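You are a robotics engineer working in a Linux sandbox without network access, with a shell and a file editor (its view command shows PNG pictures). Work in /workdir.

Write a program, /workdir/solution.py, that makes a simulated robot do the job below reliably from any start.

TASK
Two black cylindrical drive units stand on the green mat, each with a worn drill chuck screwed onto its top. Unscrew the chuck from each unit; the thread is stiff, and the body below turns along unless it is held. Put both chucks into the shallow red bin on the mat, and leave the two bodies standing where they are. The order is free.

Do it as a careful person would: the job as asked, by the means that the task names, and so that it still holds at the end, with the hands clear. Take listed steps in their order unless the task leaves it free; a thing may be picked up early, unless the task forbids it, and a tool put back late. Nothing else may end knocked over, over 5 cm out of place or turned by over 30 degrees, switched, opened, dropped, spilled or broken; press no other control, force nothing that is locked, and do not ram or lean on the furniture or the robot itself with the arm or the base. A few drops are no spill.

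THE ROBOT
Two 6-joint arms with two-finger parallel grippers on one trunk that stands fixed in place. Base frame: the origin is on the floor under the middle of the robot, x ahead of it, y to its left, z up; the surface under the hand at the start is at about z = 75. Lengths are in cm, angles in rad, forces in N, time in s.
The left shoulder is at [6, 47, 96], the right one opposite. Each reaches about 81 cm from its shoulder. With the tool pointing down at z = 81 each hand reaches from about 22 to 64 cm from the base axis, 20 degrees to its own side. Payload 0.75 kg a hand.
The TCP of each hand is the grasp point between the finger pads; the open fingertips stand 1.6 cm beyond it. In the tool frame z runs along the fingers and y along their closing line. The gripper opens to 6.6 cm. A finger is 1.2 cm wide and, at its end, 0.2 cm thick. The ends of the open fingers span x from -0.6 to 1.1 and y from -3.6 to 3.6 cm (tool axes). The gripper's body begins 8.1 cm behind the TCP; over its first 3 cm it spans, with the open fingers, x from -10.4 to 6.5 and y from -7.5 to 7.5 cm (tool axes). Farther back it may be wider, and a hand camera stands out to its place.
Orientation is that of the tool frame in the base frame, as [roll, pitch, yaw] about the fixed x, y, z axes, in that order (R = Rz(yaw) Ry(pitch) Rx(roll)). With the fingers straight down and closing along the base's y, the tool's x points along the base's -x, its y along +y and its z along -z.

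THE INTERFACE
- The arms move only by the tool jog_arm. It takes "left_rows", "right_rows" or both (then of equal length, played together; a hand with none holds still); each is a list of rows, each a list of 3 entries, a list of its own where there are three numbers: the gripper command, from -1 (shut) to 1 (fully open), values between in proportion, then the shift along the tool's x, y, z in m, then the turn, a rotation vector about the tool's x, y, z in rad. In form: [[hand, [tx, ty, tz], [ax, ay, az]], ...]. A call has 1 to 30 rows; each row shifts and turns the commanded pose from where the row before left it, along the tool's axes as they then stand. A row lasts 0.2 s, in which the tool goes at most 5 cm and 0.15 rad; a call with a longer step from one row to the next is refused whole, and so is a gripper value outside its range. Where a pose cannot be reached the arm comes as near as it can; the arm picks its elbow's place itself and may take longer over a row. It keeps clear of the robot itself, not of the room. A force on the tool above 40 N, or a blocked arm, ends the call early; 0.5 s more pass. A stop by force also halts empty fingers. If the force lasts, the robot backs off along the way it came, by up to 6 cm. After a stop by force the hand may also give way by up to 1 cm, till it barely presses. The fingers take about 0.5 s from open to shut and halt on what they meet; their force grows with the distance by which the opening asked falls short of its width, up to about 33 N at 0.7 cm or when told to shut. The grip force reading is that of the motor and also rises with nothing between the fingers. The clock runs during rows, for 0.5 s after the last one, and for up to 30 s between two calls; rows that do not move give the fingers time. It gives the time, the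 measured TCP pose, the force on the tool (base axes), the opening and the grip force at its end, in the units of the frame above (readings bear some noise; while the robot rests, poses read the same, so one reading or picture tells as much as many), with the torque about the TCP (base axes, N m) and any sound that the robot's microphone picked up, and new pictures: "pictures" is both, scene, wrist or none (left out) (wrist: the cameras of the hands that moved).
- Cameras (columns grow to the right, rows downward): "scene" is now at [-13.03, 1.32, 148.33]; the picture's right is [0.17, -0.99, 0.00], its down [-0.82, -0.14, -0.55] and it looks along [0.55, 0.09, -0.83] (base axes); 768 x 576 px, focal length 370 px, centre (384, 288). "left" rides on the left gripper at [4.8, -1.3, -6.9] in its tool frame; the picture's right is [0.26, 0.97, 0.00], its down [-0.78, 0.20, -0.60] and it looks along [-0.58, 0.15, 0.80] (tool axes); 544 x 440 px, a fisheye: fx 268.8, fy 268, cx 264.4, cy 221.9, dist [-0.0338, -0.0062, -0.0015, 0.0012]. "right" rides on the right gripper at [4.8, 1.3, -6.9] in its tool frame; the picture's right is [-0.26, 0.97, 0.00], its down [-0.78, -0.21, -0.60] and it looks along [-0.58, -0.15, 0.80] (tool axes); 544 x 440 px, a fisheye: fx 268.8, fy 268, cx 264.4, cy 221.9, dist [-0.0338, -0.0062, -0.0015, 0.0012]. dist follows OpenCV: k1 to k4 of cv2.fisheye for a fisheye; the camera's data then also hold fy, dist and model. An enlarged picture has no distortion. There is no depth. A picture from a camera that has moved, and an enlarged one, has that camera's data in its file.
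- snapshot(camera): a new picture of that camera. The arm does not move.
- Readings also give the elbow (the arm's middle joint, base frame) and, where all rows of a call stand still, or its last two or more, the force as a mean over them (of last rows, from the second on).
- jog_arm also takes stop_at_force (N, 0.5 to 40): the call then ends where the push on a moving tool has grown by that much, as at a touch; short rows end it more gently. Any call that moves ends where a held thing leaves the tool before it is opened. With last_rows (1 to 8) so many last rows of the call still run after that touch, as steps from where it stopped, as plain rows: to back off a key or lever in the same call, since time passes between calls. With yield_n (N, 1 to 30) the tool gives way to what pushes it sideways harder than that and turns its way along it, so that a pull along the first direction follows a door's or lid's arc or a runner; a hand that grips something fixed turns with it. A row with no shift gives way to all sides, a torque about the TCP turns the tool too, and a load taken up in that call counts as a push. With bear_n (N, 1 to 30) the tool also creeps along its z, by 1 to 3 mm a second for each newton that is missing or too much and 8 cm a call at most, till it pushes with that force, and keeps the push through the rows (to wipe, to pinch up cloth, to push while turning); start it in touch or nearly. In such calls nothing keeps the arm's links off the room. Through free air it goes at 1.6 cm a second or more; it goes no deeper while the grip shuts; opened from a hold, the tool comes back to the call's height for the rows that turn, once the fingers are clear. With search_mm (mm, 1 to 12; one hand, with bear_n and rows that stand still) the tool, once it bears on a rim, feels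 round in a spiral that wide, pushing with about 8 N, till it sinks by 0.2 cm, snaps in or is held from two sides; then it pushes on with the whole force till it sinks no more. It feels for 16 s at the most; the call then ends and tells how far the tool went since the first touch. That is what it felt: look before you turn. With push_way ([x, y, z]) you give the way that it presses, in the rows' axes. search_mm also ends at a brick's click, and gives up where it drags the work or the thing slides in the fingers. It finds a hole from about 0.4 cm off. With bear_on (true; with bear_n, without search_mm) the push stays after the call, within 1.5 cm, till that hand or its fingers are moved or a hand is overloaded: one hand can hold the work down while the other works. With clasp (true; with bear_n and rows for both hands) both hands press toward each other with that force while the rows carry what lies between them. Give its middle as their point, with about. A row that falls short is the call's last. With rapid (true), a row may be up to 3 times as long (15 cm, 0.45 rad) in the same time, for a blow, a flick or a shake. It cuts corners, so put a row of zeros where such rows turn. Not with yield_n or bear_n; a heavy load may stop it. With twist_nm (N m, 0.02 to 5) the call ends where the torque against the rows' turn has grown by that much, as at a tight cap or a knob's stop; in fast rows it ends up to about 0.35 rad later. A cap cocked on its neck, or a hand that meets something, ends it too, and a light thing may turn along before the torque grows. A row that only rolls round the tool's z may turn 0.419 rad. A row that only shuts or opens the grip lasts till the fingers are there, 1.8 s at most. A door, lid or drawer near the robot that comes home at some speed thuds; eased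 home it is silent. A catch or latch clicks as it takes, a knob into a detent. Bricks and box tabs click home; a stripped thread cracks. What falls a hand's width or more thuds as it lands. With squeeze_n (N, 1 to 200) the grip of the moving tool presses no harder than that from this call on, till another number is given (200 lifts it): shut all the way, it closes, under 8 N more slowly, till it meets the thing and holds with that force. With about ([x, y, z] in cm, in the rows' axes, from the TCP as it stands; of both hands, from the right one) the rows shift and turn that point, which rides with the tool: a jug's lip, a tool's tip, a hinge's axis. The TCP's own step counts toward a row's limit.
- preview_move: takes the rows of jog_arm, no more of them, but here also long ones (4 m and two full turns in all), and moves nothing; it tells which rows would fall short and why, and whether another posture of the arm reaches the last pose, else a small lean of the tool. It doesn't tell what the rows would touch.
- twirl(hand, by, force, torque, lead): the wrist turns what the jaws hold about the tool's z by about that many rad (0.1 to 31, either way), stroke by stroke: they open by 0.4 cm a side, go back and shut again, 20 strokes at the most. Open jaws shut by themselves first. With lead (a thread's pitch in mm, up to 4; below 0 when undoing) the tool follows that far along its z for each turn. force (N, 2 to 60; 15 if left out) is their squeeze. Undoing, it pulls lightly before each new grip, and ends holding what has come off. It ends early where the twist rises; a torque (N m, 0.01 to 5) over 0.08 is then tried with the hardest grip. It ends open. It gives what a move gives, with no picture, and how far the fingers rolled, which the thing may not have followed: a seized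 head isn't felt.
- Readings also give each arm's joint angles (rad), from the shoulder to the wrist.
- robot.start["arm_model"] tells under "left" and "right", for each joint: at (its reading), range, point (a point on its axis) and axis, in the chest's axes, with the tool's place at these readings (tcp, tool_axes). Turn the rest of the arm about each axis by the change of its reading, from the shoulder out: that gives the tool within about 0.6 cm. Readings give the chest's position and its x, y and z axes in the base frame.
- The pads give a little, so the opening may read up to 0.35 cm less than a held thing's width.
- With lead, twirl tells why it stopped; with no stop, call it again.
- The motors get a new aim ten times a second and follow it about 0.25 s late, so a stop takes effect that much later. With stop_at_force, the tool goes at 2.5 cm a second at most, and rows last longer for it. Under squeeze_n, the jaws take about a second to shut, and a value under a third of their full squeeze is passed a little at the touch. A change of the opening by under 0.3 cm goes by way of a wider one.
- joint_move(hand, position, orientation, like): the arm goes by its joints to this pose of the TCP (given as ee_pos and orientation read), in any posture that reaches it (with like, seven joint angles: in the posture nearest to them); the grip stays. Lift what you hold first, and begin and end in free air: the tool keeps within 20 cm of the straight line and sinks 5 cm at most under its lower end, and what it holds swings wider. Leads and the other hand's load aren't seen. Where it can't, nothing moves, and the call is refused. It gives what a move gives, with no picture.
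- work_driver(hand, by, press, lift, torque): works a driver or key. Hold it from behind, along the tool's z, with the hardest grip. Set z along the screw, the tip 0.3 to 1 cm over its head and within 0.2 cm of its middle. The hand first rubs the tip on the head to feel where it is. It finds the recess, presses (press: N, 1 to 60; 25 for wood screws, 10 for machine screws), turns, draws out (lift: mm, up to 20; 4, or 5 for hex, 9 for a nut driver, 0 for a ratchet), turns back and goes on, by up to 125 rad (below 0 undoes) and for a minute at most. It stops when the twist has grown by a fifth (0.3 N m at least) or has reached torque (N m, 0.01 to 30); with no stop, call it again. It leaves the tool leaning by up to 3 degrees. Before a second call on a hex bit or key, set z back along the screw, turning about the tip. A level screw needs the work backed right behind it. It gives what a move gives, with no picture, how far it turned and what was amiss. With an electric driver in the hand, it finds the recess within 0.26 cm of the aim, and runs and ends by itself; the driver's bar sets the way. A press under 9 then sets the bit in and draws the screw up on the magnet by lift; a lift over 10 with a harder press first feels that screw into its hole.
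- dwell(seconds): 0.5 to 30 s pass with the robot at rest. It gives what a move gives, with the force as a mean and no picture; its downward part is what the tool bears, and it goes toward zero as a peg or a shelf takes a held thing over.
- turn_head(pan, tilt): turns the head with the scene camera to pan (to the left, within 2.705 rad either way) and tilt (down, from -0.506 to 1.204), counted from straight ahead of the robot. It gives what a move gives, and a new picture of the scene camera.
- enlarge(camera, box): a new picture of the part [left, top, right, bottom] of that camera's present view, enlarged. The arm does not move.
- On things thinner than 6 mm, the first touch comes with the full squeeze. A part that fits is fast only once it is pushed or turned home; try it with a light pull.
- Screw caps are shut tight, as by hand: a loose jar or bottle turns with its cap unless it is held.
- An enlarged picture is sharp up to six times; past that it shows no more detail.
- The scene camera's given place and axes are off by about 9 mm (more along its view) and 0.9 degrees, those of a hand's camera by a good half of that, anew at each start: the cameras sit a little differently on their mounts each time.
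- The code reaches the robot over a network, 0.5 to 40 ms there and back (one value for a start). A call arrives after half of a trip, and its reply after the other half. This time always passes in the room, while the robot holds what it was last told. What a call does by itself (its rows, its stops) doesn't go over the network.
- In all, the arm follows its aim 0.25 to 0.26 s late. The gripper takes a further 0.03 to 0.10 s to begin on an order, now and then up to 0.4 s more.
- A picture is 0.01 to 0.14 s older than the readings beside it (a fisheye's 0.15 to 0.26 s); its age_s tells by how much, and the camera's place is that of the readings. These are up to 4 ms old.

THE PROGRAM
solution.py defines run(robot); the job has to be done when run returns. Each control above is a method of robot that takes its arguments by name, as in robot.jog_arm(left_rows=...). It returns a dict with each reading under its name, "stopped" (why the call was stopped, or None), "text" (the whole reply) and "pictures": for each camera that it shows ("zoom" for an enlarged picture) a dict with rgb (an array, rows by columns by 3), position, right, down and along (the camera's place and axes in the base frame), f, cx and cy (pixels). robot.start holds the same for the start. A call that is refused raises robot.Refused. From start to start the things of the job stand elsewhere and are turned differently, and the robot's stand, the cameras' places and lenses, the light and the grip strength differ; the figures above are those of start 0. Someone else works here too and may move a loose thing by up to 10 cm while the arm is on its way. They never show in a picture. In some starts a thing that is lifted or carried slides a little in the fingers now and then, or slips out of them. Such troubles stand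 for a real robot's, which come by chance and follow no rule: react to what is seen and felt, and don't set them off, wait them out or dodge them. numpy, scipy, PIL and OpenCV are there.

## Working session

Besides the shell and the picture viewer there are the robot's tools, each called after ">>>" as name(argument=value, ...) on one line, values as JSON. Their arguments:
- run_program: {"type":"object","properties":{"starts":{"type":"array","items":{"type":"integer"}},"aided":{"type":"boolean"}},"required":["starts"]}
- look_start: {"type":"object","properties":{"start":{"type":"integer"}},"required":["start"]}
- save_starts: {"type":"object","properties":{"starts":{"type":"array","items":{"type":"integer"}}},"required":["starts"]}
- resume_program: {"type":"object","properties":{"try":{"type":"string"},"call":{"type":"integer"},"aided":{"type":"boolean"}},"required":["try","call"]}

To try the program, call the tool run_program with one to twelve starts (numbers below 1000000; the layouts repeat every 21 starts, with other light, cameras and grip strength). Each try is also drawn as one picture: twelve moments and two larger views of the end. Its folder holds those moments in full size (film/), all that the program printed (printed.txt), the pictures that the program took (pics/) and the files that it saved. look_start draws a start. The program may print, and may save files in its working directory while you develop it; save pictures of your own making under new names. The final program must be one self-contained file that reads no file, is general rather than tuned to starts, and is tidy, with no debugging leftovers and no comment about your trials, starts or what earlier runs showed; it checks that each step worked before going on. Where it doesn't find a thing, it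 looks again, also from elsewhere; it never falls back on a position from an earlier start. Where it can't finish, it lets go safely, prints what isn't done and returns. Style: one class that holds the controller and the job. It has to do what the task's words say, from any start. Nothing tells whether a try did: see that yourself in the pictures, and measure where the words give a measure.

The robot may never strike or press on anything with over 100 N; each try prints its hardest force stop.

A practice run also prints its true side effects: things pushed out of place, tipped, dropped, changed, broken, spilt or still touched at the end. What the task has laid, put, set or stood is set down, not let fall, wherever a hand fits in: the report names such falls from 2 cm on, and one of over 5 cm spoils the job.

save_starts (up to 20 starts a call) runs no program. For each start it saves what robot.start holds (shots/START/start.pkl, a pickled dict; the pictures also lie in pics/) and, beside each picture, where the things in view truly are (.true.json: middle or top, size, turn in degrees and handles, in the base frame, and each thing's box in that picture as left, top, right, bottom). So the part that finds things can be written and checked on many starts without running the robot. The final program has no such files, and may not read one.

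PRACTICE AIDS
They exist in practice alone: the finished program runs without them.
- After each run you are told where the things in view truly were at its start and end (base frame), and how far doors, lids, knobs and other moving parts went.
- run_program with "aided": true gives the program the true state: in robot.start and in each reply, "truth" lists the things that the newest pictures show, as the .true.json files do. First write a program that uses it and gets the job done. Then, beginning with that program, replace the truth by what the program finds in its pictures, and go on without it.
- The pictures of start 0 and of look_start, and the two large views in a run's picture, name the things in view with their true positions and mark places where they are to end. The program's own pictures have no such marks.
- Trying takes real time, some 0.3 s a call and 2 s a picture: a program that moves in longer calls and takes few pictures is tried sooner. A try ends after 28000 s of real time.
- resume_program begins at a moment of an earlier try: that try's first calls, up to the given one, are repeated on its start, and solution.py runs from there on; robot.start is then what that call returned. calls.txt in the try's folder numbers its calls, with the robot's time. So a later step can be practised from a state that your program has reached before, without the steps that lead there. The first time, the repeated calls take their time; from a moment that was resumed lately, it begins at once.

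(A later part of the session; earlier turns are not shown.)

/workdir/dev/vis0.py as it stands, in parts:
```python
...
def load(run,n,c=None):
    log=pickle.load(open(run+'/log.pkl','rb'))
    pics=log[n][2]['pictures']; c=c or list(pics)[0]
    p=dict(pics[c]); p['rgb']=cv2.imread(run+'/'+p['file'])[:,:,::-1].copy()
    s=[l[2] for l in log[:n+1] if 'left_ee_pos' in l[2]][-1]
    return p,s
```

```bash
cd /workdir; cat dev/vis1.py dev/vis2.py dev/ctl.py dev/e6.py
```

```text
def unit(v):
    return v / (np.linalg.norm(v, axis=-1, keepdims=True) + 1e-12)

def sample(image, at):
    """Bilinear lookup at pixel positions of any shape."""
    flat = at.reshape(at.shape[0], -1, 2).astype(np.float32)
    return cv2.remap(image, flat, None, cv2.INTER_LINEAR).reshape(at.shape[:-1] + image.shape[2:])

def edge_maps(rgb, blur, hidden=None):
    img = cv2.GaussianBlur(np.log(rgb.astype(np.float32) + 15), (0, 0), blur)
    gx, gy = cv2.Sobel(img, -1, 1, 0) * (blur / 8), cv2.Sobel(img, -1, 0, 1) * (blur / 8)
    xx, yy, xy = (gx * gx).mean(2), (gy * gy).mean(2), (gx * gy).mean(2)
    size = 2 * int(1.5 * blur + .5) + 1
    peak = cv2.dilate(xx + yy, np.ones((size, size), np.uint8)) + .03 ** 2
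    maps = np.dstack([(xx - yy) / peak, 2 * xy / peak, gx.mean(2) / np.sqrt(peak), gy.mean(2) / np.sqrt(peak)])
    if hidden is not None:
        maps[hidden] = 0
    return maps.astype(np.float32)

def edge_match(maps, at, normal, polarity):
    m, nx, ny = sample(maps, at), normal[..., 0], normal[..., 1]
    plain = m[..., 0] * (nx * nx - ny * ny) + m[..., 1] * 2 * nx * ny
    signed = (m[..., 2] * nx + m[..., 3] * ny) * polarity
    return np.where(polarity == 0, plain, signed * np.abs(signed))

def fit(pic, model, spread, blurs, hidden=None, tries=4000, seeds=40, seed=0, draws=None):
    """model(x_ref) -> place(x) -> (K,N,3) camera frame transform; points, tangents, polarity, dark"""
    spread = np.asarray(spread, float)
    x = np.random.default_rng(seed).normal(size=(tries, len(spread))) * spread if draws is None else draws
    x[0] = 0
    grey = cv2.GaussianBlur(pic['rgb'].astype(np.float32).mean(2), (0, 0), 1.5)
    bright = np.clip((grey - 90) / 60, 0, 1) * (1 if hidden is None else ~hidden)
    shown = np.ones_like(grey) if hidden is None else (~hidden).astype(np.float32)
    place, points, tangents, polarity, dark = model(x[0])
    def contour(x):
        at = lens(pic, place(x, points))
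        way = unit(lens(pic, place(x, points + .05 * tangents)) - at)
        return at, way[..., ::-1] * [1, -1]
    def score(x):
        at, normal = contour(x)
        seen = np.maximum(sample(shown, at).mean(1), .7)
        s = edge_match(maps, at, normal, polarity).mean(1) / seen - .005 * ((x / spread) ** 2).sum(1)
        return s - .6 * sample(bright, lens(pic, place(x, dark))).mean(1) if len(dark) else s
    for k, blur in enumerate(blurs):
        maps = edge_maps(pic['rgb'], blur, hidden)
        if k == 0:
            s = np.concatenate([score(part) for part in np.array_split(x, 1 + len(x) // 1500)])
        order = np.argsort(-s)[:600]
        marks, keep = lens(pic, place(x[order], points[::10])), []
        for i in range(len(order)):
            if len(keep) < max(seeds >> k, 2) and all(np.abs(marks[i] - marks[j]).mean() > .6 * blur for j in keep):
                keep.append(i)
        x = x[order[keep]]
        if k:
            place, points, tangents, polarity, dark = model(x[0])
        steps = np.linspace(-2.5, 2.5, 15) * blur
        for _ in range(4):
            at, normal = contour(x)
            match = edge_match(maps, at[:, :, None] + steps[:, None] * normal[:, :, None], normal[:, :, None], polarity[:, None])
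            pull = (match.clip(0) * np.exp(-.5 * (steps / (2.5 * blur)) ** 2)) ** 6
            miss = (pull * steps).sum(2) / (pull.sum(2) + 1e-12)
            weight = match.max(2).clip(0) / (1 + (miss / blur) ** 2) / blur ** 2
            J = np.stack([((lens(pic, place(x + d, points)) - at) * normal).sum(2) * 100 for d in np.diag(spread) / 100], 2)
            JW = (J * weight[..., None]).transpose(0, 2, 1)
            x = x + spread * np.linalg.solve(JW @ J + np.eye(len(spread)), JW @ miss[..., None] - (x / spread)[..., None])[..., 0]
        s = score(x)
    return x[np.argmax(s)], s.max()
def finger_outline(width):
    pts, tan = [], []
    for side in (1, -1):
        for p, q, n in (((1.56, 1.72, -1.9), (.86, .235, 1.6), 14), ((.86, -.05, 1.6), (-.08, -.05, 1.6), 8), ((-.08, -.05, 1.6), (-1.87, .435, -3.4), 16)):
            p, q = (np.array(v) * [1, side, 1] + [0, side * width / 2, 0] for v in (p, q))
            pts.append(np.linspace(p, q, n + 2)[1:-1]); tan.append(np.tile(side * (q - p) / np.linalg.norm(q - p), (n, 1)))
    return np.vstack(pts), np.vstack(tan)

def calibrate(p, c, A, width):
    P, T = finger_outline(width)
    def place(x, points):
        return (points - c - x[:, None, :3]) @ (A @ rm(x[:, 3:])).transpose(0, 2, 1)
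    x, s = fit(p, lambda x: (place, P, T, -np.ones(len(P)), []), [.5] * 3 + [.006] * 3, (5, 3, 1.5, 1), tries=1500, seeds=16)
    return c + x[:3], A @ rm(x[3:]), s

def finger_mask(p, c, A, width):
    mask = np.zeros(p['rgb'].shape[:2], np.uint8)
    for side in (1, -1):
        V = np.array([(.9, .25, 1.65), (.9, -.1, 1.65), (-.1, -.1, 1.65), (-.1, .25, 1.65), (2.1, 2.9, -4.2), (3.1, 3.1, -5.4), (3.1, .6, -5.4), (-2.6, .6, -5.4), (-2.6, 3.1, -5.4),(-2,.8,-7),(2.2,.8,-7)])
        V = (V + [0, width / 2, 0]) * [1, side, 1]
        E = (V[:, None, None] + np.linspace(0, 1, 5)[:, None] * (V[None, :, None] - V[:, None, None]))
        u = lens(p, (E - c) @ A.T).reshape(-1, 5, 2)
        cv2.fillConvexPoly(mask, cv2.convexHull(u.reshape(-1, 2).astype(np.int32)), 1)
    return cv2.dilate(mask, np.ones((5, 5), np.uint8)) > 0

# height, radius, step in brightness upward
BODY = [(1.8, 2.29, 0), (5.05, 2.29, 0), (5.15, 2.2, 1), (7.15, 1.5, -1)]
CHUCK = [(7.3, 2.04, -1), (9.2, 2.05, 0), (11.9, 2.08, 0), (12.0, 1.88, 1), (13.1, .9, 0)]
UNIT = BODY + CHUCK
def outline(shape, out, up):
    h, r, step = np.array(shape).T
    pts, tan, pol = [], [], []
    for i in range(len(h) - 1):
        slope = (r[i + 1] - r[i]) / (h[i + 1] - h[i])
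        c = (r[i] + slope * (up - h[i])) / out
        if abs(c) < 1 and h[i + 1] - h[i] > .5:
            for a in (np.arccos(c), -np.arccos(c)):
                p, q = ([r[k] * np.cos(a), r[k] * np.sin(a), h[k]] for k in (i, i + 1))
                line = np.linspace(p, q, int((h[i + 1] - h[i]) * 3) + 3)[1:-1]
                pts += list(line); tan += [np.subtract(q, p) / np.linalg.norm(np.subtract(q, p))] * len(line); pol += [0] * len(line)
    for i in range(len(h)):
        if step[i] or i == len(h) - 1 or h[i]==9.2:
            a = np.linspace(-np.pi, np.pi, int(r[i] * 16), endpoint=False)
            pts += list(np.c_[r[i] * np.cos(a), r[i] * np.sin(a), np.full(len(a), h[i])]); tan += list(np.c_[-np.sin(a), np.cos(a), 0 * a]); pol += [step[i]] * len(a)
    def visible(pts):
        path = pts[:, None] + np.geomspace(.3, 14, 24)[:, None] * unit([out, 0, up] - pts)[:, None]
        return (np.hypot(path[..., 0], path[..., 1]) > np.interp(path[..., 2], h, r, -1, -1) - .05).all(1)
    pts, tan, pol = np.array(pts), np.array(tan), np.array(pol)
    dark = np.array([[np.interp(z, h, r) * np.cos(a), np.interp(z, h, r) * np.sin(a), z] for z in (2.5, 3.5, 4.5, 8, 10, 11) if h[0] < z < h[-1] for a in (-.9, -.45, 0, .45, .9)])
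    seen = visible(pts)
    return pts[seen], tan[seen], pol[seen], dark[visible(dark)]

def frames(foot, axis, eye):
    to = eye - foot
    up = (to * axis).sum(-1, keepdims=True)
    e = to - up * axis
    out = np.linalg.norm(e, axis=-1, keepdims=True)
    e = e / out
    return np.stack([e, np.cross(axis, e), axis], -2), out[..., 0], up[..., 0]

def fit_solid(pic, shape, foot, axis, spread, tilt, hidden=None, **kw):
    eye, A = pic['position'], axes(pic)
    mid = (shape[0][0] + shape[-1][0]) / 2
    side = frames(foot, axis, eye)[0]
    def pose(x):
        a = unit(axis + x[..., 3:] @ side[:2])
        return foot + x[..., :3] + mid * (axis - a), a
    def place(x, points):
        ft, a = pose(x)
        return points @ (frames(ft, a, eye)[0] @ A.T) + ((ft - eye) @ A.T)[:, None]
    px = pic['f'] / np.linalg.norm(foot + mid * axis - eye)
    x, s = fit(pic, lambda x: (place, *outline(shape, *frames(*pose(x), eye)[1:])), np.r_[np.broadcast_to(spread, 3), tilt, tilt], [max(b * px, .9) for b in (.35, .2, .11, .06)], hidden, **kw)
    return (*pose(x), s)

def draw(pic, shape, foot, axis, im=None, col=None):
    if im is None: im = (255 * (pic['rgb'][:, :, ::-1] / 255.) ** .7).astype(np.uint8).copy()
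    F, out, up = frames(foot, axis, pic['position']); P, T, pol, _ = outline(shape, out, up)
    for u, k in zip(lens(pic, (P @ F + foot - pic['position']) @ axes(pic).T), pol):
        cv2.circle(im, tuple(int(round(t)) for t in u), 1, col or [(0, 255, 255), (0, 0, 255), (255, 100, 0)][int(k)], -1)
    return im
def hand_view(p, s, h, cal):
    q = dict(p); R = Rot.from_euler('xyz', s[h + '_orientation']).as_matrix()
    q['position'] = np.array(s[h + '_ee_pos']) + R @ cal[0]; q['right'], q['down'], q['along'] = cal[1] @ R.T
    return q
def crop(pic, shape, foot, axis, size=420):
    F, out, up = frames(foot, axis, pic['position']); P, T, pol, _ = outline(shape, out, up)
    u = lens(pic, (P @ F + foot - pic['position']) @ axes(pic).T)
    c = (u.min(0) + u.max(0)) / 2; r = (u.max(0) - u.min(0)).max() * .65; k = size / 2 / r
    M = np.array([[k, 0, size / 2 - k * c[0]], [0, k, size / 2 - k * c[1]]])
    im = cv2.warpAffine((255 * (pic['rgb'][:, :, ::-1] / 255.) ** .7).astype(np.uint8), M, (size, size), flags=cv2.INTER_CUBIC)
    for v, q in zip(u @ M[:, :2].T + M[:, 2], pol): cv2.circle(im, tuple(int(round(t)) for t in v), 1, [(0, 255, 255), (0, 0, 255), (255, 100, 0)][int(q)], -1)
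    return im
LEAD_LO=np.array([-3,-29,-8.5,-3,-4,-3])*1e-3; LEAD_HI=np.array([3,9,6.5,3,4,3])*1e-3
Z=np.array([0,0,1.])
def near(h,p,R,q0):
    sol=ik(h,np.array(p,float),R)
    return min(sol,key=lambda q:np.abs(q-q0).sum()) if sol else None
def lean(a): 
    v=np.cross(Z,a); return rm(unit(v)*np.arccos(np.clip(a[2],-1,1)))
class Y(X):
    def __init__(s,robot):
        super().__init__(robot); s.cal={}
    def calib(s,st):
        for h in SH:
            s.cal[h]=calibrate(st['pictures'][h],*mount(st,h),6.6); print('cal',h,s.cal[h][0],s.cal[h][2])
    def travel(s,h,p,R,branch=None):
        sol=ik(h,np.array(p,float),R); q=min(sol,key=lambda q:abs(q[3])) if branch is None else near(h,p,R,branch)
        s.call('joint_move',hand=h,position=[float(v) for v in p],orientation=Rot.from_matrix(R).as_euler('xyz').tolist(),like=np.insert(q*SG[h],2,0).tolist())
        s.cmd[h]=(np.array(p,float),R)
    def slide(s,h,P,Q=None,step=2.,rstep=.1,g=None,hold=1,**k):
        p,R=s.pose(h); Q=R if Q is None else Q; v=rv(R.T@Q); q=near(h,p,R,s.q(h)); lead=near(h,*s.cmd[h],q)-q
        n=max(1,int(np.ceil(max(np.linalg.norm(P-p)/step,np.linalg.norm(v)/rstep)))); poses=[]
        for t in np.arange(1,n+1)/n:
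            qn=near(h,p+(P-p)*t,R@rm(v*t),q); d=qn-q; q=qn
            lead=np.where(d>0,np.maximum(lead,np.minimum(LEAD_HI,lead+10*d)),np.minimum(lead,np.maximum(LEAD_LO,lead+10*d)))
            poses.append(fk(h,q+lead))
        out=[]; a=s.cmd[h]
        for b in poses:
            v=rv(a[1].T@b[1]); m=int(max(np.linalg.norm(b[0]-a[0])/4.8,np.linalg.norm(v)/.145))+1
            out+=[(a[0]+(b[0]-a[0])*t,a[1]@rm(v*t)) for t in np.arange(1,m+1)/m]; a=b
        r=s.follow(h,out+[out[-1]]*hold,g,**k)
        p,R=s.pose(h); print('  slide',len(s.log)-1,h,'miss',p-P,np.degrees(rv(R@Q.T)),'F',s.s[h+'_ft_force'],'q',s.q(h),'lead',(near(h,*s.cmd[h],s.q(h))-s.q(h))*1000)
        return r
    def reach(s,h,P,Q,tol=.2,**k):
        for i in range(3):
            s.slide(h,P,Q,**k)
            if np.linalg.norm(s.pose(h)[0]-P)<tol: break
    def see(s,h,shape,foot,axis,spread,tilt):
        p=s.call('snapshot',camera=h)['pictures'][h]; q=hand_view(p,s.s,h,s.cal[h])
        m=finger_mask(q,s.cal[h][0],s.cal[h][1],s.s[h+'_grip_width'])
        f,a,sc=fit_solid(q,shape,foot,axis,spread,tilt,m)
        cv2.imwrite('fit%03d.png'%(len(s.log)-1),crop(q,shape,f,a))
        s.log[-1][2]['fit']=(shape,foot,axis,spread,tilt,s.cal[h],f,a,sc)
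        print('  see',len(s.log)-1,h,'foot',f,'moved',f-foot,'tilt',np.degrees(a[:2]),'score %.2f'%sc)
        return f,a
    def pick(s,h,U,az,pitch,height,deep=.3):
        f,a=np.array(U,float),Z
        def goal(back,up=0):
            R=lean(a)@aim(az,pitch); return f+(height+up)*a-(back+deep)*R[:,2]-.3*R[:,0],R
        s.travel(h,*goal(12,7)); s.show(h); s.call('dwell',seconds=.5)
        f,a=s.see(h,UNIT,f,a,2.2,.06)
        for back,up,sp in ((9,2.5,.9),(4.5,.7,.6)):
            s.reach(h,*goal(back,up),tol=.5); f,a=s.see(h,UNIT,f,a,sp,.025)
        s.reach(h,*goal(0),step=1); f,a=s.see(h,UNIT,f,a,.4,.02)
        print('  off',s.pose(h)[1].T@(goal(0)[0]-s.pose(h)[0]))
        return f,a
def run(robot):
    x=Y(robot); h='right'; x.g[h]=-1; x.show(h)
    for i in range(9):
        x.line(h,x.cmd[h][0]+[0,0,.6],hold=2); x.show(h); x.tr()
    x.call('snapshot',camera=h)
    for i in range(3):
        x.call('dwell',seconds=10); x.show(h); x.tr()
    x.call('snapshot',camera=h)
```

View /workdir/start0/pics/000_scene.png

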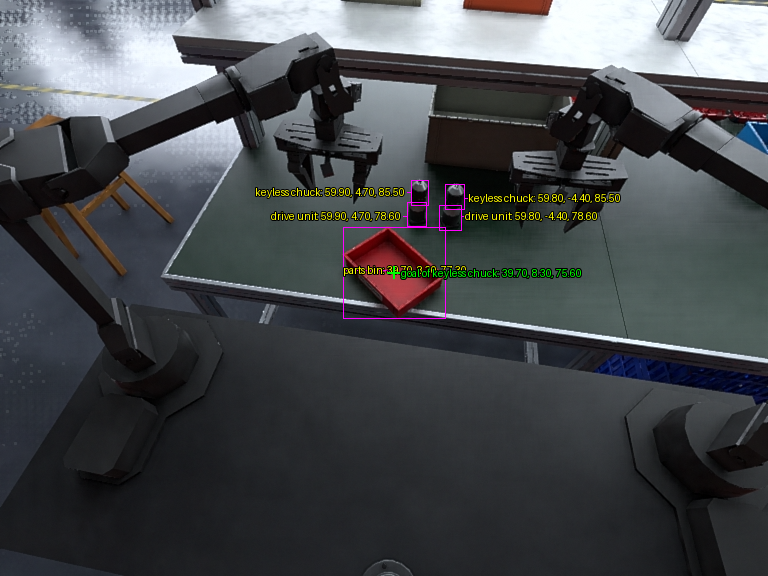

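```bash
cd /workdir; python3 -c "
import json,glob,pickle,numpy as np
for s in range(21):
    T={}
    for f in glob.glob(f'shots/{s}/pics/*.true.json'):
        d=json.load(open(f))
        for t in (d if isinstance(d,list) else d.get('things',d)):
            T[(t['name'],tuple(t['centre']))]=t
    st=pickle.load(open(f'shots/{s}/start.pkl','rb'))
    print(s,[ (k[0][:7],k[1][:2],round(t['yaw'])) for k,t in T.items() if k[0] in('drive unit','parts bin')],'L',st['left_ee_pos'],'R',st['right_ee_pos'],st.get('head pan, tilt'))
"; ls runs/009_start0 runs/010_start0; cat runs/009_start0/calls.txt | cut -c1-200
```

```text
0 [('drive u', (59.9, 4.7), -162), ('parts b', (39.7, 8.3), -131), ('drive u', (59.8, -4.4), -159)] L [30.95, 17.32, 108.64] R [31.61, -16.06, 106.71] [0.171, 0.983]
1 [('drive u', (52.1, -17.0), -87), ('parts b', (34.1, 3.5), 86), ('drive u', (61.3, -5.5), 35)] L [34.42, 8.38, 99.92] R [36.83, -19.86, 102.51] [0.162, 0.838]
2 [('drive u', (54.6, 14.6), -55), ('parts b', (40.9, 13.3), -95), ('drive u', (55.9, -5.5), -91)] L [31.33, 16.62, 109.66] R [34.13, -9.35, 100.01] [0.082, 0.827]
3 [('drive u', (55.5, 18.0), -153), ('parts b', (40.8, 3.3), -111), ('drive u', (55.5, 5.0), 105)] L [34.37, 23.9, 107.63] R [34.38, -8.51, 101.07] [0.297, 0.86]
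4 [('drive u', (65.6, 28.7), 129), ('parts b', (40.4, 26.4), -25), ('drive u', (49.4, 5.8), 38)] L [31.83, 27.2, 109.82] R [35.0, -5.01, 100.8] [0.63, 0.86]
5 [('drive u', (50.8, 1.0), 44), ('parts b', (40.1, -23.6), -53), ('drive u', (69.4, -23.4), -26)] L [34.53, 7.68, 98.03] R [46.28, -37.37, 103.42] [-0.318, 0.735]
6 [('drive u', (58.7, 1.0), 13), ('parts b', (36.8, -5.5), -180), ('drive u', (52.0, 9.8), 155)] L [35.99, 21.41, 106.5] R [33.51, -11.41, 101.64] [0.234, 0.988]
7 [('drive u', (41.0, 17.3), 152), ('parts b', (40.8, -4.8), -143), ('drive u', (57.8, -1.1), -40)] L [36.19, 21.06, 102.13] R [34.7, -6.92, 97.96] [-0.239, 0.998]
8 [('drive u', (65.9, 19.5), 93), ('parts b', (37.1, 11.7), 107), ('drive u', (53.7, 12.0), -74)] L [33.06, 25.67, 108.51] R [28.73, -3.99, 104.61] [0.145, 0.74]
9 [('drive u', (60.2, 25.1), -83), ('parts b', (38.6, 13.9), -105), ('drive u', (56.7, 8.0), -2)] L [31.72, 27.35, 111.02] R [28.44, -5.59, 105.23] [0.529, 0.86]
10 [('drive u', (63.4, 6.4), -146), ('parts b', (41.6, -1.4), 49), ('drive u', (50.0, -18.6), 83)] L [32.97, 12.85, 100.4] R [35.25, -22.51, 105.31] [0.22, 0.803]
11 [('drive u', (65.4, 10.8), 56), ('parts b', (38.9, 0.3), 0), ('drive u', (61.0, -8.8), 131)] L [32.21, 72.14, 102.32] R [33.65, -10.93, 98.02] [0.182, 0.784]
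12 [('drive u', (66.8, 22.0), 116), ('parts b', (38.5, 10.2), 127), ('drive u', (58.4, -13.1), -142)] L [29.94, 19.03, 110.65] R [32.62, -13.72, 104.36] [-0.178, 0.923]
13 [('drive u', (56.6, -5.5), -114), ('parts b', (37.9, -15.0), -64), ('drive u', (58.7, -27.7), 80)] L [34.73, 6.72, 97.92] R [42.33, -40.22, 103.82] [-0.332, 0.932]
14 [('drive u', (59.1, 8.9), 154), ('parts b', (38.1, -0.9), -87), ('drive u', (61.5, -19.9), -151)] L [38.69, 15.82, 98.04] R [31.4, -16.37, 105.22] [0.01, 0.955]
15 [('drive u', (51.2, 11.2), -22), ('parts b', (37.9, -10.8), -98), ('drive u', (53.9, -6.8), 46)] L [31.29, 16.64, 107.19] R [33.19, -12.29, 98.12] [0.026, 0.803]
16 [('drive u', (58.9, 5.4), 38), ('parts b', (42.3, 9.5), 142), ('drive u', (64.4, -15.9), 85)] L [33.22, 12.21, 104.31] R [31.69, -15.84, 105.5] [-0.253, 0.89]
17 [('drive u', (61.0, 27.8), 25), ('parts b', (38.2, 24.6), 122), ('drive u', (56.9, 0.9), 4)] L [34.13, 29.58, 110.42] R [34.67, -7.02, 100.93] [0.314, 0.785]
18 [('drive u', (60.3, 8.9), -147), ('parts b', (37.4, -1.0), 56), ('drive u', (54.5, -24.8), -176)] L [33.4, 11.95, 101.93] R [29.95, -18.98, 109.28] [-0.084, 0.785]
19 [('drive u', (62.0, 9.9), -141), ('parts b', (37.2, -15.9), -87), ('drive u', (59.5, -4.4), -100)] L [32.58, 71.71, 101.82] R [26.88, -10.87, 106.74] [-0.283, 0.953]
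20 [('drive u', (56.8, 18.0), 60), ('parts b', (41.7, 17.4), -105), ('drive u', (50.3, -1.1), 135)] L [43.38, 34.32, 105.13] R [34.99, -4.98, 97.92] [0.386, 1.005]
runs/009_start0:
calls.txt
film
film.png
fit004.png
fit008.png
fit012.png
fit016.png
fit021.png
fit030.png
log.pkl
p000_left.png
p000_right.png
p000_scene.png
p004_right.png
p008_right.png
p012_right.png
p016_right.png
p017_zoom.png
p018_scene.png
p020_scene.png
p021_right.png
p025_scene.png
p029_scene.png
p030_right.png
p031_zoom.png
pics
printed.txt
solution.py

runs/010_start0:
calls.txt
film
film.png
log.pkl
p002_scene.png
p004_scene.png
p006_scene.png
p008_scene.png
p010_scene.png
p012_scene.png
p014_scene.png
p016_scene.png
p018_scene.png
p019_right.png
p021_scene.png
p023_scene.png
p025_scene.png
p026_right.png
pics
printed.txt
solution.py
1 2.3 s joint_move
2 5.6 s joint_move
3 6.7 s dwell
4 6.7 s snapshot
5 9.2 s jog_arm
6 10.2 s jog_arm
7 11.1 s jog_arm
8 11.1 s snapshot
9 13.3 s jog_arm
10 14.3 s jog_arm
11 15.2 s jog_arm
12 15.3 s snapshot
13 18.0 s jog_arm
14 19.1 s jog_arm
15 20.1 s jog_arm
16 20.1 s snapshot
17 21.0 s enlarge
18 21.1 s snapshot
19 22.6 s jog_arm
20 22.7 s snapshot
21 22.8 s snapshot
22 25.4 s jog_arm
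23 27.0 s jog_arm
24 28.7 s jog_arm
25 28.8 s snapshot
26 32.4 s jog_arm
27 33.3 s jog_arm
28 34.2 s jog_arm
29 34.3 s snapshot
30 34.4 s snapshot
31 35.2 s enlarge
```

```bash
cd /workdir; cut -c1-330 runs/009_start0/printed.txt | tail -32; echo; cut -c1-330 runs/010_start0/printed.txt | head -70
```

```text
  see 16 right foot [57.15 -2.29 75.8 ] moved [-0.18 -0.48 -0.29] tilt [-0.39 -1.32] score 0.32
  off [-0.28 -0.11 -0.36]
   >> 17 enlarge 6.26 times; it has an f, cx and cy of its own
   >> 18 snapshot taken
   truth [('drive', [59.9, 4.7, 78.6], -162.0, 0), ('keyle', [59.9, 4.7, 85.5], -162.0, 0), ('drive', [59.8, -4.4, 78.6], -159.0, 0), ('keyle', [59.8, -4.4, 85.5], -159.0, 0), ('parts', [100.0, -15.0, 83.0], 90.0, 0)]
19  right t 22.6 p [57.05 -2.32 80.24] err [-0.8  -0.36 -3.73] rot [-2.11  2.59  0.22] F [12.9, 9.0, -6.2] T [-0.02, 0.07, -0.18] w 4.35 32.7 q [ 0.58  1.01  1.31 -0.92 -0.61  0.65]
   >> 20 snapshot taken
   truth [('drive', [59.9, 4.7, 78.6], -162.0, 0), ('keyle', [59.9, 4.7, 85.5], -162.0, 0), ('drive', [59.7, -4.4, 78.6], -159.0, 0), ('keyle', [59.7, -4.4, 85.5], -159.0, 0), ('parts', [100.0, -15.0, 83.0], 90.0, 0)]
   >> 21 snapshot taken
  see 21 right foot [57.04 -2.4  75.72] moved [-0.11 -0.11 -0.08] tilt [-0.81 -1.  ] score 0.30
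   >> 22 jog_arm stops so far: 1, the hardest at 40 N | stopped in row 6 (right hand): the force on the tool passed its limit at 40 N (the readings are from after the stop); the commanded pose is now the measured one
   STOPPED stopped in row 6 (right hand): the force on the tool passed its limit at 40 N (the readings are from after the stop); the commanded pose is now the measured one
  slide 22 right miss [-0.8  -0.64 -7.  ] [-2.55  2.26  0.23] F [-5.4, -3.2, 2.9] q [ 0.58  0.97  1.36 -0.99 -0.58  0.72] lead [ 0.11  1.17 -0.74  4.27 -0.55 -2.11]
   >> 23 jog_arm stops so far: 2, the hardest at 40 N | stopped in row 6 (right hand): the force on the tool passed its limit at 40 N (the readings are from after the stop); the commanded pose is now the measured one
   STOPPED stopped in row 6 (right hand): the force on the tool passed its limit at 40 N (the readings are from after the stop); the commanded pose is now the measured one
  slide 23 right miss [-0.96 -0.73 -7.05] [-2.93  3.21  0.23] F [-1.5, 0.5, -0.8] q [ 0.58  0.96  1.36 -1.02 -0.57  0.75] lead [-0.13  1.83 -0.35  3.62 -1.84 -1.98]
   >> 24 jog_arm stops so far: 3, the hardest at 40 N | stopped in row 6 (right hand): the force on the tool passed its limit at 40 N (the readings are from after the stop); the commanded pose is now the measured one
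   STOPPED stopped in row 6 (right hand): the force on the tool passed its limit at 40 N (the readings are from after the stop); the commanded pose is now the measured one
  slide 24 right miss [-1.21 -0.92 -7.03] [-3.72  4.    0.3 ] F [0.6, 0.4, -0.4] q [ 0.58  0.95  1.38 -1.04 -0.56  0.78] lead [-0.31  0.9   0.5   1.29 -2.35 -0.91]
   >> 25 snapshot taken
   truth [('drive', [59.9, 4.7, 78.6], -162.0, 0), ('keyle', [59.9, 4.7, 85.5], -162.0, 0), ('drive', [58.5, -5.4, 78.7], -159.0, 1), ('keyle', [58.6, -5.5, 85.6], -159.0, 1), ('parts', [100.0, -15.0, 83.0], 90.0, 0)]
   >> 26 jog_arm stops so far: 3, the hardest at 40 N
  slide 26 right miss [ 0.07 -0.3  -1.38] [-1.41  0.23 -0.41] F [5.7, 4.9, -15.9] q [ 0.85  0.82  1.51 -1.03 -0.64  0.72] lead [  3.95 -46.25 -11.24  -3.3  -15.97  11.49]
   >> 27 jog_arm stops so far: 3, the hardest at 40 N
  slide 27 right miss [-0.03 -0.09 -0.19] [-0.31 -0.14  0.31] F [0.8, 0.1, -15.1] q [ 0.85  0.8   1.51 -1.04 -0.65  0.73] lead [  5.05 -48.1  -10.64   6.22 -17.97  10.51]
   >> 28 jog_arm stops so far: 3, the hardest at 40 N
  slide 28 right miss [-0.06  0.   -0.1 ] [-0.45 -0.41  0.13] F [3.2, 1.3, -14.9] q [ 0.86  0.8   1.51 -1.04 -0.64  0.73] lead [  4.93 -47.87 -11.13  16.48  -6.91  -3.51]
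   >> 29 snapshot taken
   truth [('drive', [59.9, 4.7, 78.6], -162.0, 0), ('keyle', [59.9, 4.7, 85.5], -162.0, 0), ('drive', [43.1, 6.4, 82.4], -152.0, 2), ('keyle', [43.2, 6.5, 89.3], -151.0, 2)]
   >> 30 snapshot taken
  see 30 right foot [39.98  7.88 81.58] moved [ 0.02 -0.04 -0.2 ] tilt [-0.55 -1.78] score 0.14
   >> 31 enlarge 4.39 times; it has an f, cx and cy of its own

0  right t 22.6 p [57.01 -2.3  80.19] err [0. 0. 0.] rot [0. 0. 0.] F [12.9, 10.5, -5.5] T [-0.36, 0.04, -0.19] w 4.31 32.3 q [ 0.58  1.01  1.31 -0.92 -0.61  0.65]
1  right t 23.7 p [56.95 -2.38 80.19] err [-0.06 -0.08 -0.6 ] rot [-0.07  0.1   0.12] F [17.4, 12.8, -11.8] T [0.02, -0.04, -0.06] w 4.31 32.3 q [ 0.58  1.01  1.31 -0.92 -0.61  0.66]
   >> 2 snapshot taken
   truth [('drive', [59.9, 4.7, 78.6], -162.0, 0), ('keyle', [59.9, 4.7, 85.5], -162.0, 0), ('drive', [59.6, -4.5, 78.6], -158.0, 0), ('keyle', [59.6, -4.5, 85.5], -158.0, 0), ('parts', [100.0, -15.0, 83.0], 90.0, 0)]
3  right t 25.0 p [56.83 -2.45 80.17] err [-0.18 -0.15 -1.22] rot [-0.25  0.62  0.23] F [18.2, 12.8, -14.4] T [0.4, -0.05, 0.17] w 4.31 32.0 q [ 0.58  1.    1.32 -0.94 -0.61  0.67]
   >> 4 snapshot taken
   truth [('drive', [59.9, 4.7, 78.6], -162.0, 0), ('keyle', [59.9, 4.7, 85.5], -162.0, 0), ('drive', [59.4, -4.5, 78.6], -158.0, 0), ('keyle', [59.5, -4.6, 85.5], -158.0, 0), ('parts', [100.0, -15.0, 83.0], 90.0, 0)]
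5  right t 26.2 p [56.73 -2.61 80.19] err [-0.28 -0.31 -1.8 ] rot [-0.75  1.12 -0.09] F [21.7, 14.2, -16.4] T [0.3, -0.1, 0.26] w 4.31 31.7 q [ 0.58  1.    1.33 -0.94 -0.6   0.68]
   >> 6 snapshot taken
   truth [('drive', [59.9, 4.7, 78.6], -162.0, 0), ('keyle', [59.9, 4.7, 85.5], -162.0, 0), ('drive', [59.3, -4.7, 78.6], -158.0, 1), ('keyle', [59.4, -4.8, 85.5], -158.0, 1), ('parts', [100.0, -15.0, 83.0], 90.0, 0)]
7  right t 27.5 p [56.72 -2.65 80.22] err [-0.29 -0.35 -2.37] rot [-1.    1.27 -0.09] F [24.0, 17.1, -22.1] T [0.36, -0.09, 0.17] w 4.31 31.3 q [ 0.58  0.99  1.33 -0.95 -0.59  0.69]
   >> 8 snapshot taken
   truth [('drive', [59.9, 4.7, 78.6], -162.0, 0), ('keyle', [59.9, 4.7, 85.5], -162.0, 0), ('drive', [59.3, -4.8, 78.6], -158.0, 1), ('keyle', [59.3, -4.9, 85.5], -158.0, 1), ('parts', [100.0, -15.0, 83.0], 90.0, 0)]
   >> 9 jog_arm stops so far: 1, the hardest at 40 N | stopped in row 3 (right hand): the force on the tool passed its limit at 40 N (the readings are from after the stop); the commanded pose is now the measured one
   STOPPED stopped in row 3 (right hand): the force on the tool passed its limit at 40 N (the readings are from after the stop); the commanded pose is now the measured one
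9  right t 28.6 p [56.67 -2.69 80.17] err [0. 0. 0.] rot [0. 0. 0.] F [-1.8, -0.9, 0.6] T [0.03, 0.01, -0.04] w 4.31 31.7 q [ 0.58  0.99  1.33 -0.95 -0.59  0.69]
   >> 10 snapshot taken
   truth [('drive', [59.9, 4.7, 78.6], -162.0, 0), ('keyle', [59.9, 4.7, 85.5], -162.0, 0), ('drive', [59.2, -4.8, 78.6], -158.0, 1), ('keyle', [59.3, -4.9, 85.5], -158.0, 1), ('parts', [100.0, -15.0, 83.0], 90.0, 0)]
   >> 11 jog_arm stops so far: 1, the hardest at 40 N
11  right t 29.9 p [56.65 -2.72 80.17] err [-0.02 -0.03 -0.6 ] rot [-0.04 -0.07  0.01] F [16.6, 11.7, -2.0] T [0.07, -0.12, 0.08] w 4.31 31.6 q [ 0.58  0.99  1.34 -0.95 -0.59  0.69]
   >> 12 snapshot taken
   truth [('drive', [59.9, 4.7, 78.6], -162.0, 0), ('keyle', [59.9, 4.7, 85.5], -162.0, 0), ('drive', [59.2, -4.8, 78.6], -158.0, 1), ('keyle', [59.2, -4.9, 85.5], -158.0, 1), ('parts', [100.0, -15.0, 83.0], 90.0, 0)]
   >> 13 jog_arm stops so far: 1, the hardest at 40 N
13  right t 31.1 p [56.54 -2.74 80.14] err [-0.13 -0.05 -1.23] rot [-0.44  0.03  0.26] F [16.9, 12.3, -6.3] T [0.31, -0.19, 0.26] w 4.31 31.4 q [ 0.58  0.99  1.34 -0.97 -0.59  0.7 ]
   >> 14 snapshot taken
   truth [('drive', [59.9, 4.7, 78.6], -162.0, 0), ('keyle', [59.9, 4.7, 85.5], -162.0, 0), ('drive', [59.1, -4.9, 78.6], -158.0, 0), ('keyle', [59.1, -4.9, 85.5], -158.0, 0), ('parts', [100.0, -15.0, 83.0], 90.0, 0)]
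   >> 15 jog_arm stops so far: 1, the hardest at 40 N
15  right t 32.3 p [56.47 -2.82 80.14] err [-0.2  -0.13 -1.83] rot [-0.7   0.62  0.31] F [16.3, 12.0, -8.8] T [0.37, -0.16, 0.23] w 4.27 31.6 q [ 0.58  0.98  1.34 -0.98 -0.58  0.72]
   >> 16 snapshot taken
   truth [('drive', [59.9, 4.7, 78.6], -162.0, 0), ('keyle', [59.9, 4.7, 85.5], -162.0, 0), ('drive', [59.0, -5.0, 78.6], -158.0, 1), ('keyle', [59.1, -5.1, 85.5], -158.0, 1), ('parts', [100.0, -15.0, 83.0], 90.0, 0)]
   >> 17 jog_arm stops so far: 1, the hardest at 40 N
17  right t 33.5 p [56.32 -2.92 80.18] err [-0.35 -0.23 -2.39] rot [-1.04  1.28  0.13] F [17.2, 12.6, -11.2] T [0.25, -0.09, 0.19] w 4.27 31.2 q [ 0.58  0.97  1.35 -0.99 -0.57  0.74]
   >> 18 snapshot taken
   truth [('drive', [59.9, 4.7, 78.6], -162.0, 0), ('keyle', [59.9, 4.7, 85.5], -162.0, 0), ('drive', [58.9, -5.1, 78.7], -158.0, 1), ('keyle', [58.9, -5.2, 85.6], -158.0, 1), ('parts', [100.0, -15.0, 83.0], 90.0, 0)]
   >> 19 snapshot taken
   >> 20 dwell stops so far: 1, the hardest at 40 N
20  right t 44.3 p [56.23 -3.01 80.25] err [-0.44 -0.32 -2.32] rot [-1.22  1.52 -0.  ] F [9.1, 5.9, -7.0] T [0.27, -0.02, 0.15] w 4.27 31.4 q [ 0.58  0.97  1.36 -0.99 -0.57  0.74]
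   >> 21 snapshot taken
   truth [('drive', [59.9, 4.7, 78.6], -162.0, 0), ('keyle', [59.9, 4.7, 85.5], -162.0, 0), ('drive', [58.8, -5.2, 78.7], -158.0, 2), ('keyle', [58.8, -5.4, 85.6], -158.0, 2), ('parts', [100.0, -15.0, 83.0], 90.0, 0)]
   >> 22 dwell stops so far: 1, the hardest at 40 N
22  right t 54.9 p [56.25 -3.03 80.42] err [-0.42 -0.34 -2.15] rot [-1.16  1.4   0.06] F [5.3, 3.3, -10.6] T [0.2, -0.05, 0.04] w 4.27 31.5 q [ 0.58  0.96  1.36 -1.   -0.57  0.74]
   >> 23 snapshot taken
   truth [('drive', [59.9, 4.7, 78.6], -162.0, 0), ('keyle', [59.9, 4.7, 85.5], -162.0, 0), ('drive', [58.8, -5.2, 78.9], -158.0, 2), ('keyle', [58.8, -5.4, 85.8], -158.0, 2), ('parts', [100.0, -15.0, 83.0], 90.0, 0)]
   >> 24 dwell stops so far: 1, the hardest at 40 N
24  right t 65.6 p [56.29 -3.05 80.61] err [-0.38 -0.36 -1.96] rot [-1.11  1.27  0.02] F [3.3, 2.9, -9.6] T [0.11, -0.02, 0.05] w 4.27 30.9 q [ 0.58  0.96  1.36 -1.   -0.57  0.74]
   >> 25 snapshot taken
   truth [('drive', [59.9, 4.7, 78.6], -162.0, 0), ('keyle', [59.9, 4.7, 85.5], -162.0, 0), ('drive', [58.8, -5.2, 79.1], -158.0, 2), ('keyle', [58.8, -5.4, 86.0], -158.0, 2), ('parts', [100.0, -15.0, 83.0], 90.0, 0)]
   >> 26 snapshot taken
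```

```bash
cd /workdir; cat dev/e5.py; python3 -c "
import pickle
log=pickle.load(open('runs/009_start0/log.pkl','rb'))
for i in (19,22,23,24,26): print(i,log[i][2]['text'],log[i][2]['stopped'],'\n')
print(log[22][2].keys())
"
```

```text
def run(robot):
    x=Y(robot); x.calib(robot.start); h='right'
    U=min([np.array(t['centre'][:2]+[75.]) for t in x.truth if t['name']=='drive unit'],key=lambda u:u[1])
    x.travel('left',[30,35,108],aim(0,np.pi/2)); x.show('left')
    az=np.radians(62)
    f,a=x.pick(h,U,az,np.radians(20),4.4)
    x.zoom(U+[-2,-4,8],12); x.tr()
    x.grip(h,-1); x.show(h); x.tr(); f,a=x.see(h,UNIT,f,a,.4,.02)
    p,R=x.pose(h); x.reach(h,p+[0,0,7],R,step=1); x.tr()
    R2=Rz(np.radians(20))@R
    x.reach(h,np.array([40,8,86.4]),R2,step=1.5); x.tr(); x.see(h,UNIT,x.pose(h)[0]+R2@R.T@(f-p),R2@R.T@a,.4,.02)
    x.zoom(np.array([40,6,90]),14)
19 clock: 22.6
left_ee_pos: [30.1, 34.9, 107.32]
left_orientation: [3.133, -0.021, -3.14]
left_ft_force: [4.8, -2.5, 0.5]
left_mean force: [5.38, -2.7, 1.02]
left_wrist_torque: [0.03, 0.04, 0.04]
left_grip_width: 6.6
left_grasp_force: 0.1
left_joint angles: [0.464, -0.279, 0.0, 1.824, 0.002, 1.621, 0.464]
left_elbow: [3.61, 47.94, 126.61]
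right_ee_pos: [57.05, -2.32, 80.24]
right_orientation: [-3.136, 1.262, -2.052]
right_ft_force: [12.9, 9.0, -6.2]
right_mean force: [12.53, 10.35, -7.37]
right_wrist_torque: [-0.02, 0.07, -0.18]
right_grip_width: 4.35
right_grasp_force: 32.7
right_joint angles: [0.585, 1.014, 0.0, 1.309, -0.918, -0.611, 0.653]
right_elbow: [30.05, -31.64, 106.99]
right joints allow a turn about the tool's z of: [2.269, -3.665]
chest position: [0.02, -0.01, 95.98]
chest axes: [[1.0, 0.0, -0.0001], [0.0, 1.0, 0.0], [0.0001, 0.0, 1.0]]
head pan, tilt: [0.171, 0.983] None 

22 clock: 25.4
left_ee_pos: [30.09, 34.91, 107.33]
left_orientation: [3.133, -0.021, -3.14]
left_ft_force: [-0.5, -0.1, -1.4]
left_wrist_torque: [-0.01, -0.24, 0.05]
left_grip_width: 6.6
left_grasp_force: 0.0
left_joint angles: [0.464, -0.281, 0.0, 1.824, 0.002, 1.621, 0.464]
left_elbow: [3.84, 48.29, 126.64]
right_ee_pos: [56.25, -2.96, 80.24]
right_orientation: [3.107, 1.204, -2.086]
right_ft_force: [-5.4, -3.2, 2.9]
right_wrist_torque: [-0.33, 0.06, -0.2]
right_grip_width: 4.35
right_grasp_force: 33.0
right_joint angles: [0.583, 0.97, 0.0, 1.358, -0.993, -0.576, 0.723]
right_elbow: [29.6, -31.56, 107.97]
right joints allow a turn about the tool's z of: [2.269, -3.665]
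chest position: [0.02, -0.01, 95.98]
chest axes: [[1.0, 0.0, -0.0001], [0.0, 1.0, 0.0], [0.0001, 0.0, 1.0]]
head pan, tilt: [0.171, 0.983]
stops so far: 1, the hardest at 40 N
stopped in row 6 (right hand): the force on the tool passed its limit at 40 N (the readings are from after the stop); the commanded pose is now the measured one stopped in row 6 (right hand): the force on the tool passed its limit at 40 N (the readings are from after the stop); the commanded pose is now the measured one 

23 clock: 27.0
left_ee_pos: [30.09, 34.91, 107.34]
left_orientation: [3.133, -0.021, -3.14]
left_ft_force: [-1.5, 0.7, -1.6]
left_wrist_torque: [0.01, -0.26, 0.01]
left_grip_width: 6.6
left_grasp_force: 0.1
left_joint angles: [0.464, -0.281, 0.0, 1.824, 0.002, 1.621, 0.464]
left_elbow: [3.84, 48.29, 126.64]
right_ee_pos: [56.09, -3.05, 80.19]
right_orientation: [3.077, 1.19, -2.114]
right_ft_force: [-1.5, 0.5, -0.8]
right_wrist_torque: [0.05, 0.0, -0.04]
right_grip_width: 4.35
right_grasp_force: 32.7
right_joint angles: [0.583, 0.963, 0.0, 1.363, -1.016, -0.567, 0.754]
right_elbow: [29.39, -31.42, 108.1]
right joints allow a turn about the tool's z of: [2.269, -3.84]
chest position: [0.01, -0.01, 95.98]
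chest axes: [[1.0, 0.0, 0.0], [0.0, 1.0, 0.0], [0.0, 0.0, 1.0]]
head pan, tilt: [0.171, 0.983]
stops so far: 2, the hardest at 40 N
stopped in row 6 (right hand): the force on the tool passed its limit at 40 N (the readings are from after the stop); the commanded pose is now the measured one stopped in row 6 (right hand): the force on the tool passed its limit at 40 N (the readings are from after the stop); the commanded pose is now the measured one 

24 clock: 28.7
left_ee_pos: [30.09, 34.91, 107.34]
left_orientation: [3.133, -0.021, -3.14]
left_ft_force: [-1.2, 0.1, -0.8]
left_wrist_torque: [0.0, -0.23, 0.04]
left_grip_width: 6.6
left_grasp_force: 0.1
left_joint angles: [0.464, -0.281, 0.0, 1.824, 0.002, 1.621, 0.464]
left_elbow: [3.84, 48.29, 126.64]
right_ee_pos: [55.84, -3.24, 80.21]
right_orientation: [3.065, 1.171, -2.124]
right_ft_force: [0.6, 0.4, -0.4]
right_wrist_torque: [0.11, 0.02, 0.18]
right_grip_width: 4.35
right_grasp_force: 32.5
right_joint angles: [0.583, 0.951, 0.0, 1.375, -1.042, -0.555, 0.782]
right_elbow: [29.03, -31.89, 108.53]
right joints allow a turn about the tool's z of: [2.269, -3.84]
chest position: [0.02, -0.01, 95.98]
chest axes: [[1.0, 0.0, -0.0001], [0.0, 1.0, 0.0], [0.0001, 0.0, 1.0]]
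head pan, tilt: [0.171, 0.983]
stops so far: 3, the hardest at 40 N
stopped in row 6 (right hand): the force on the tool passed its limit at 40 N (the readings are from after the stop); the commanded pose is now the measured one stopped in row 6 (right hand): the force on the tool passed its limit at 40 N (the readings are from after the stop); the commanded pose is now the measured one 

26 clock: 32.4
left_ee_pos: [30.09, 34.92, 107.35]
left_orientation: [3.133, -0.021, -3.14]
left_ft_force: [-0.1, -0.4, -0.6]
left_wrist_torque: [-0.02, -0.19, 0.0]
left_grip_width: 6.6
left_grasp_force: 0.0
left_joint angles: [0.464, -0.281, 0.0, 1.824, 0.002, 1.623, 0.464]
left_elbow: [3.84, 48.29, 126.64]
right_ee_pos: [40.07, 7.7, 85.02]
right_orientation: [-3.138, 1.237, -1.712]
right_ft_force: [5.7, 4.9, -15.9]
right_wrist_torque: [-0.35, -0.12, -0.17]
right_grip_width: 3.74
right_grasp_force: 33.1
right_joint angles: [0.855, 0.817, 0.0, 1.511, -1.03, -0.639, 0.719]
right_elbow: [23.21, -27.36, 111.96]
right joints allow a turn about the tool's z of: [2.269, -3.665]
chest position: [0.02, -0.01, 95.98]
chest axes: [[1.0, 0.0, -0.0001], [0.0, 1.0, 0.0], [0.0001, 0.0, 1.0]]
head pan, tilt: [0.171, 0.983]
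stops so far: 3, the hardest at 40 N None 

dict_keys(['stopped', 'text', 'clock', 'left_ee_pos', 'left_orientation', 'left_ft_force', 'left_wrist_torque', 'left_grip_width', 'left_grasp_force', 'left_joint angles', 'left_elbow', 'right_ee_pos', 'right_orientation', 'right_ft_force', 'right_wrist_torque', 'right_grip_width', 'right_grasp_force', 'right_joint angles', 'right_elbow', "right joints allow a turn about the tool's z of", 'chest position', 'chest axes', 'head pan, tilt', 'stops so far', 'stopped in row 6 (right hand)', 'truth', 'pictures'])
```

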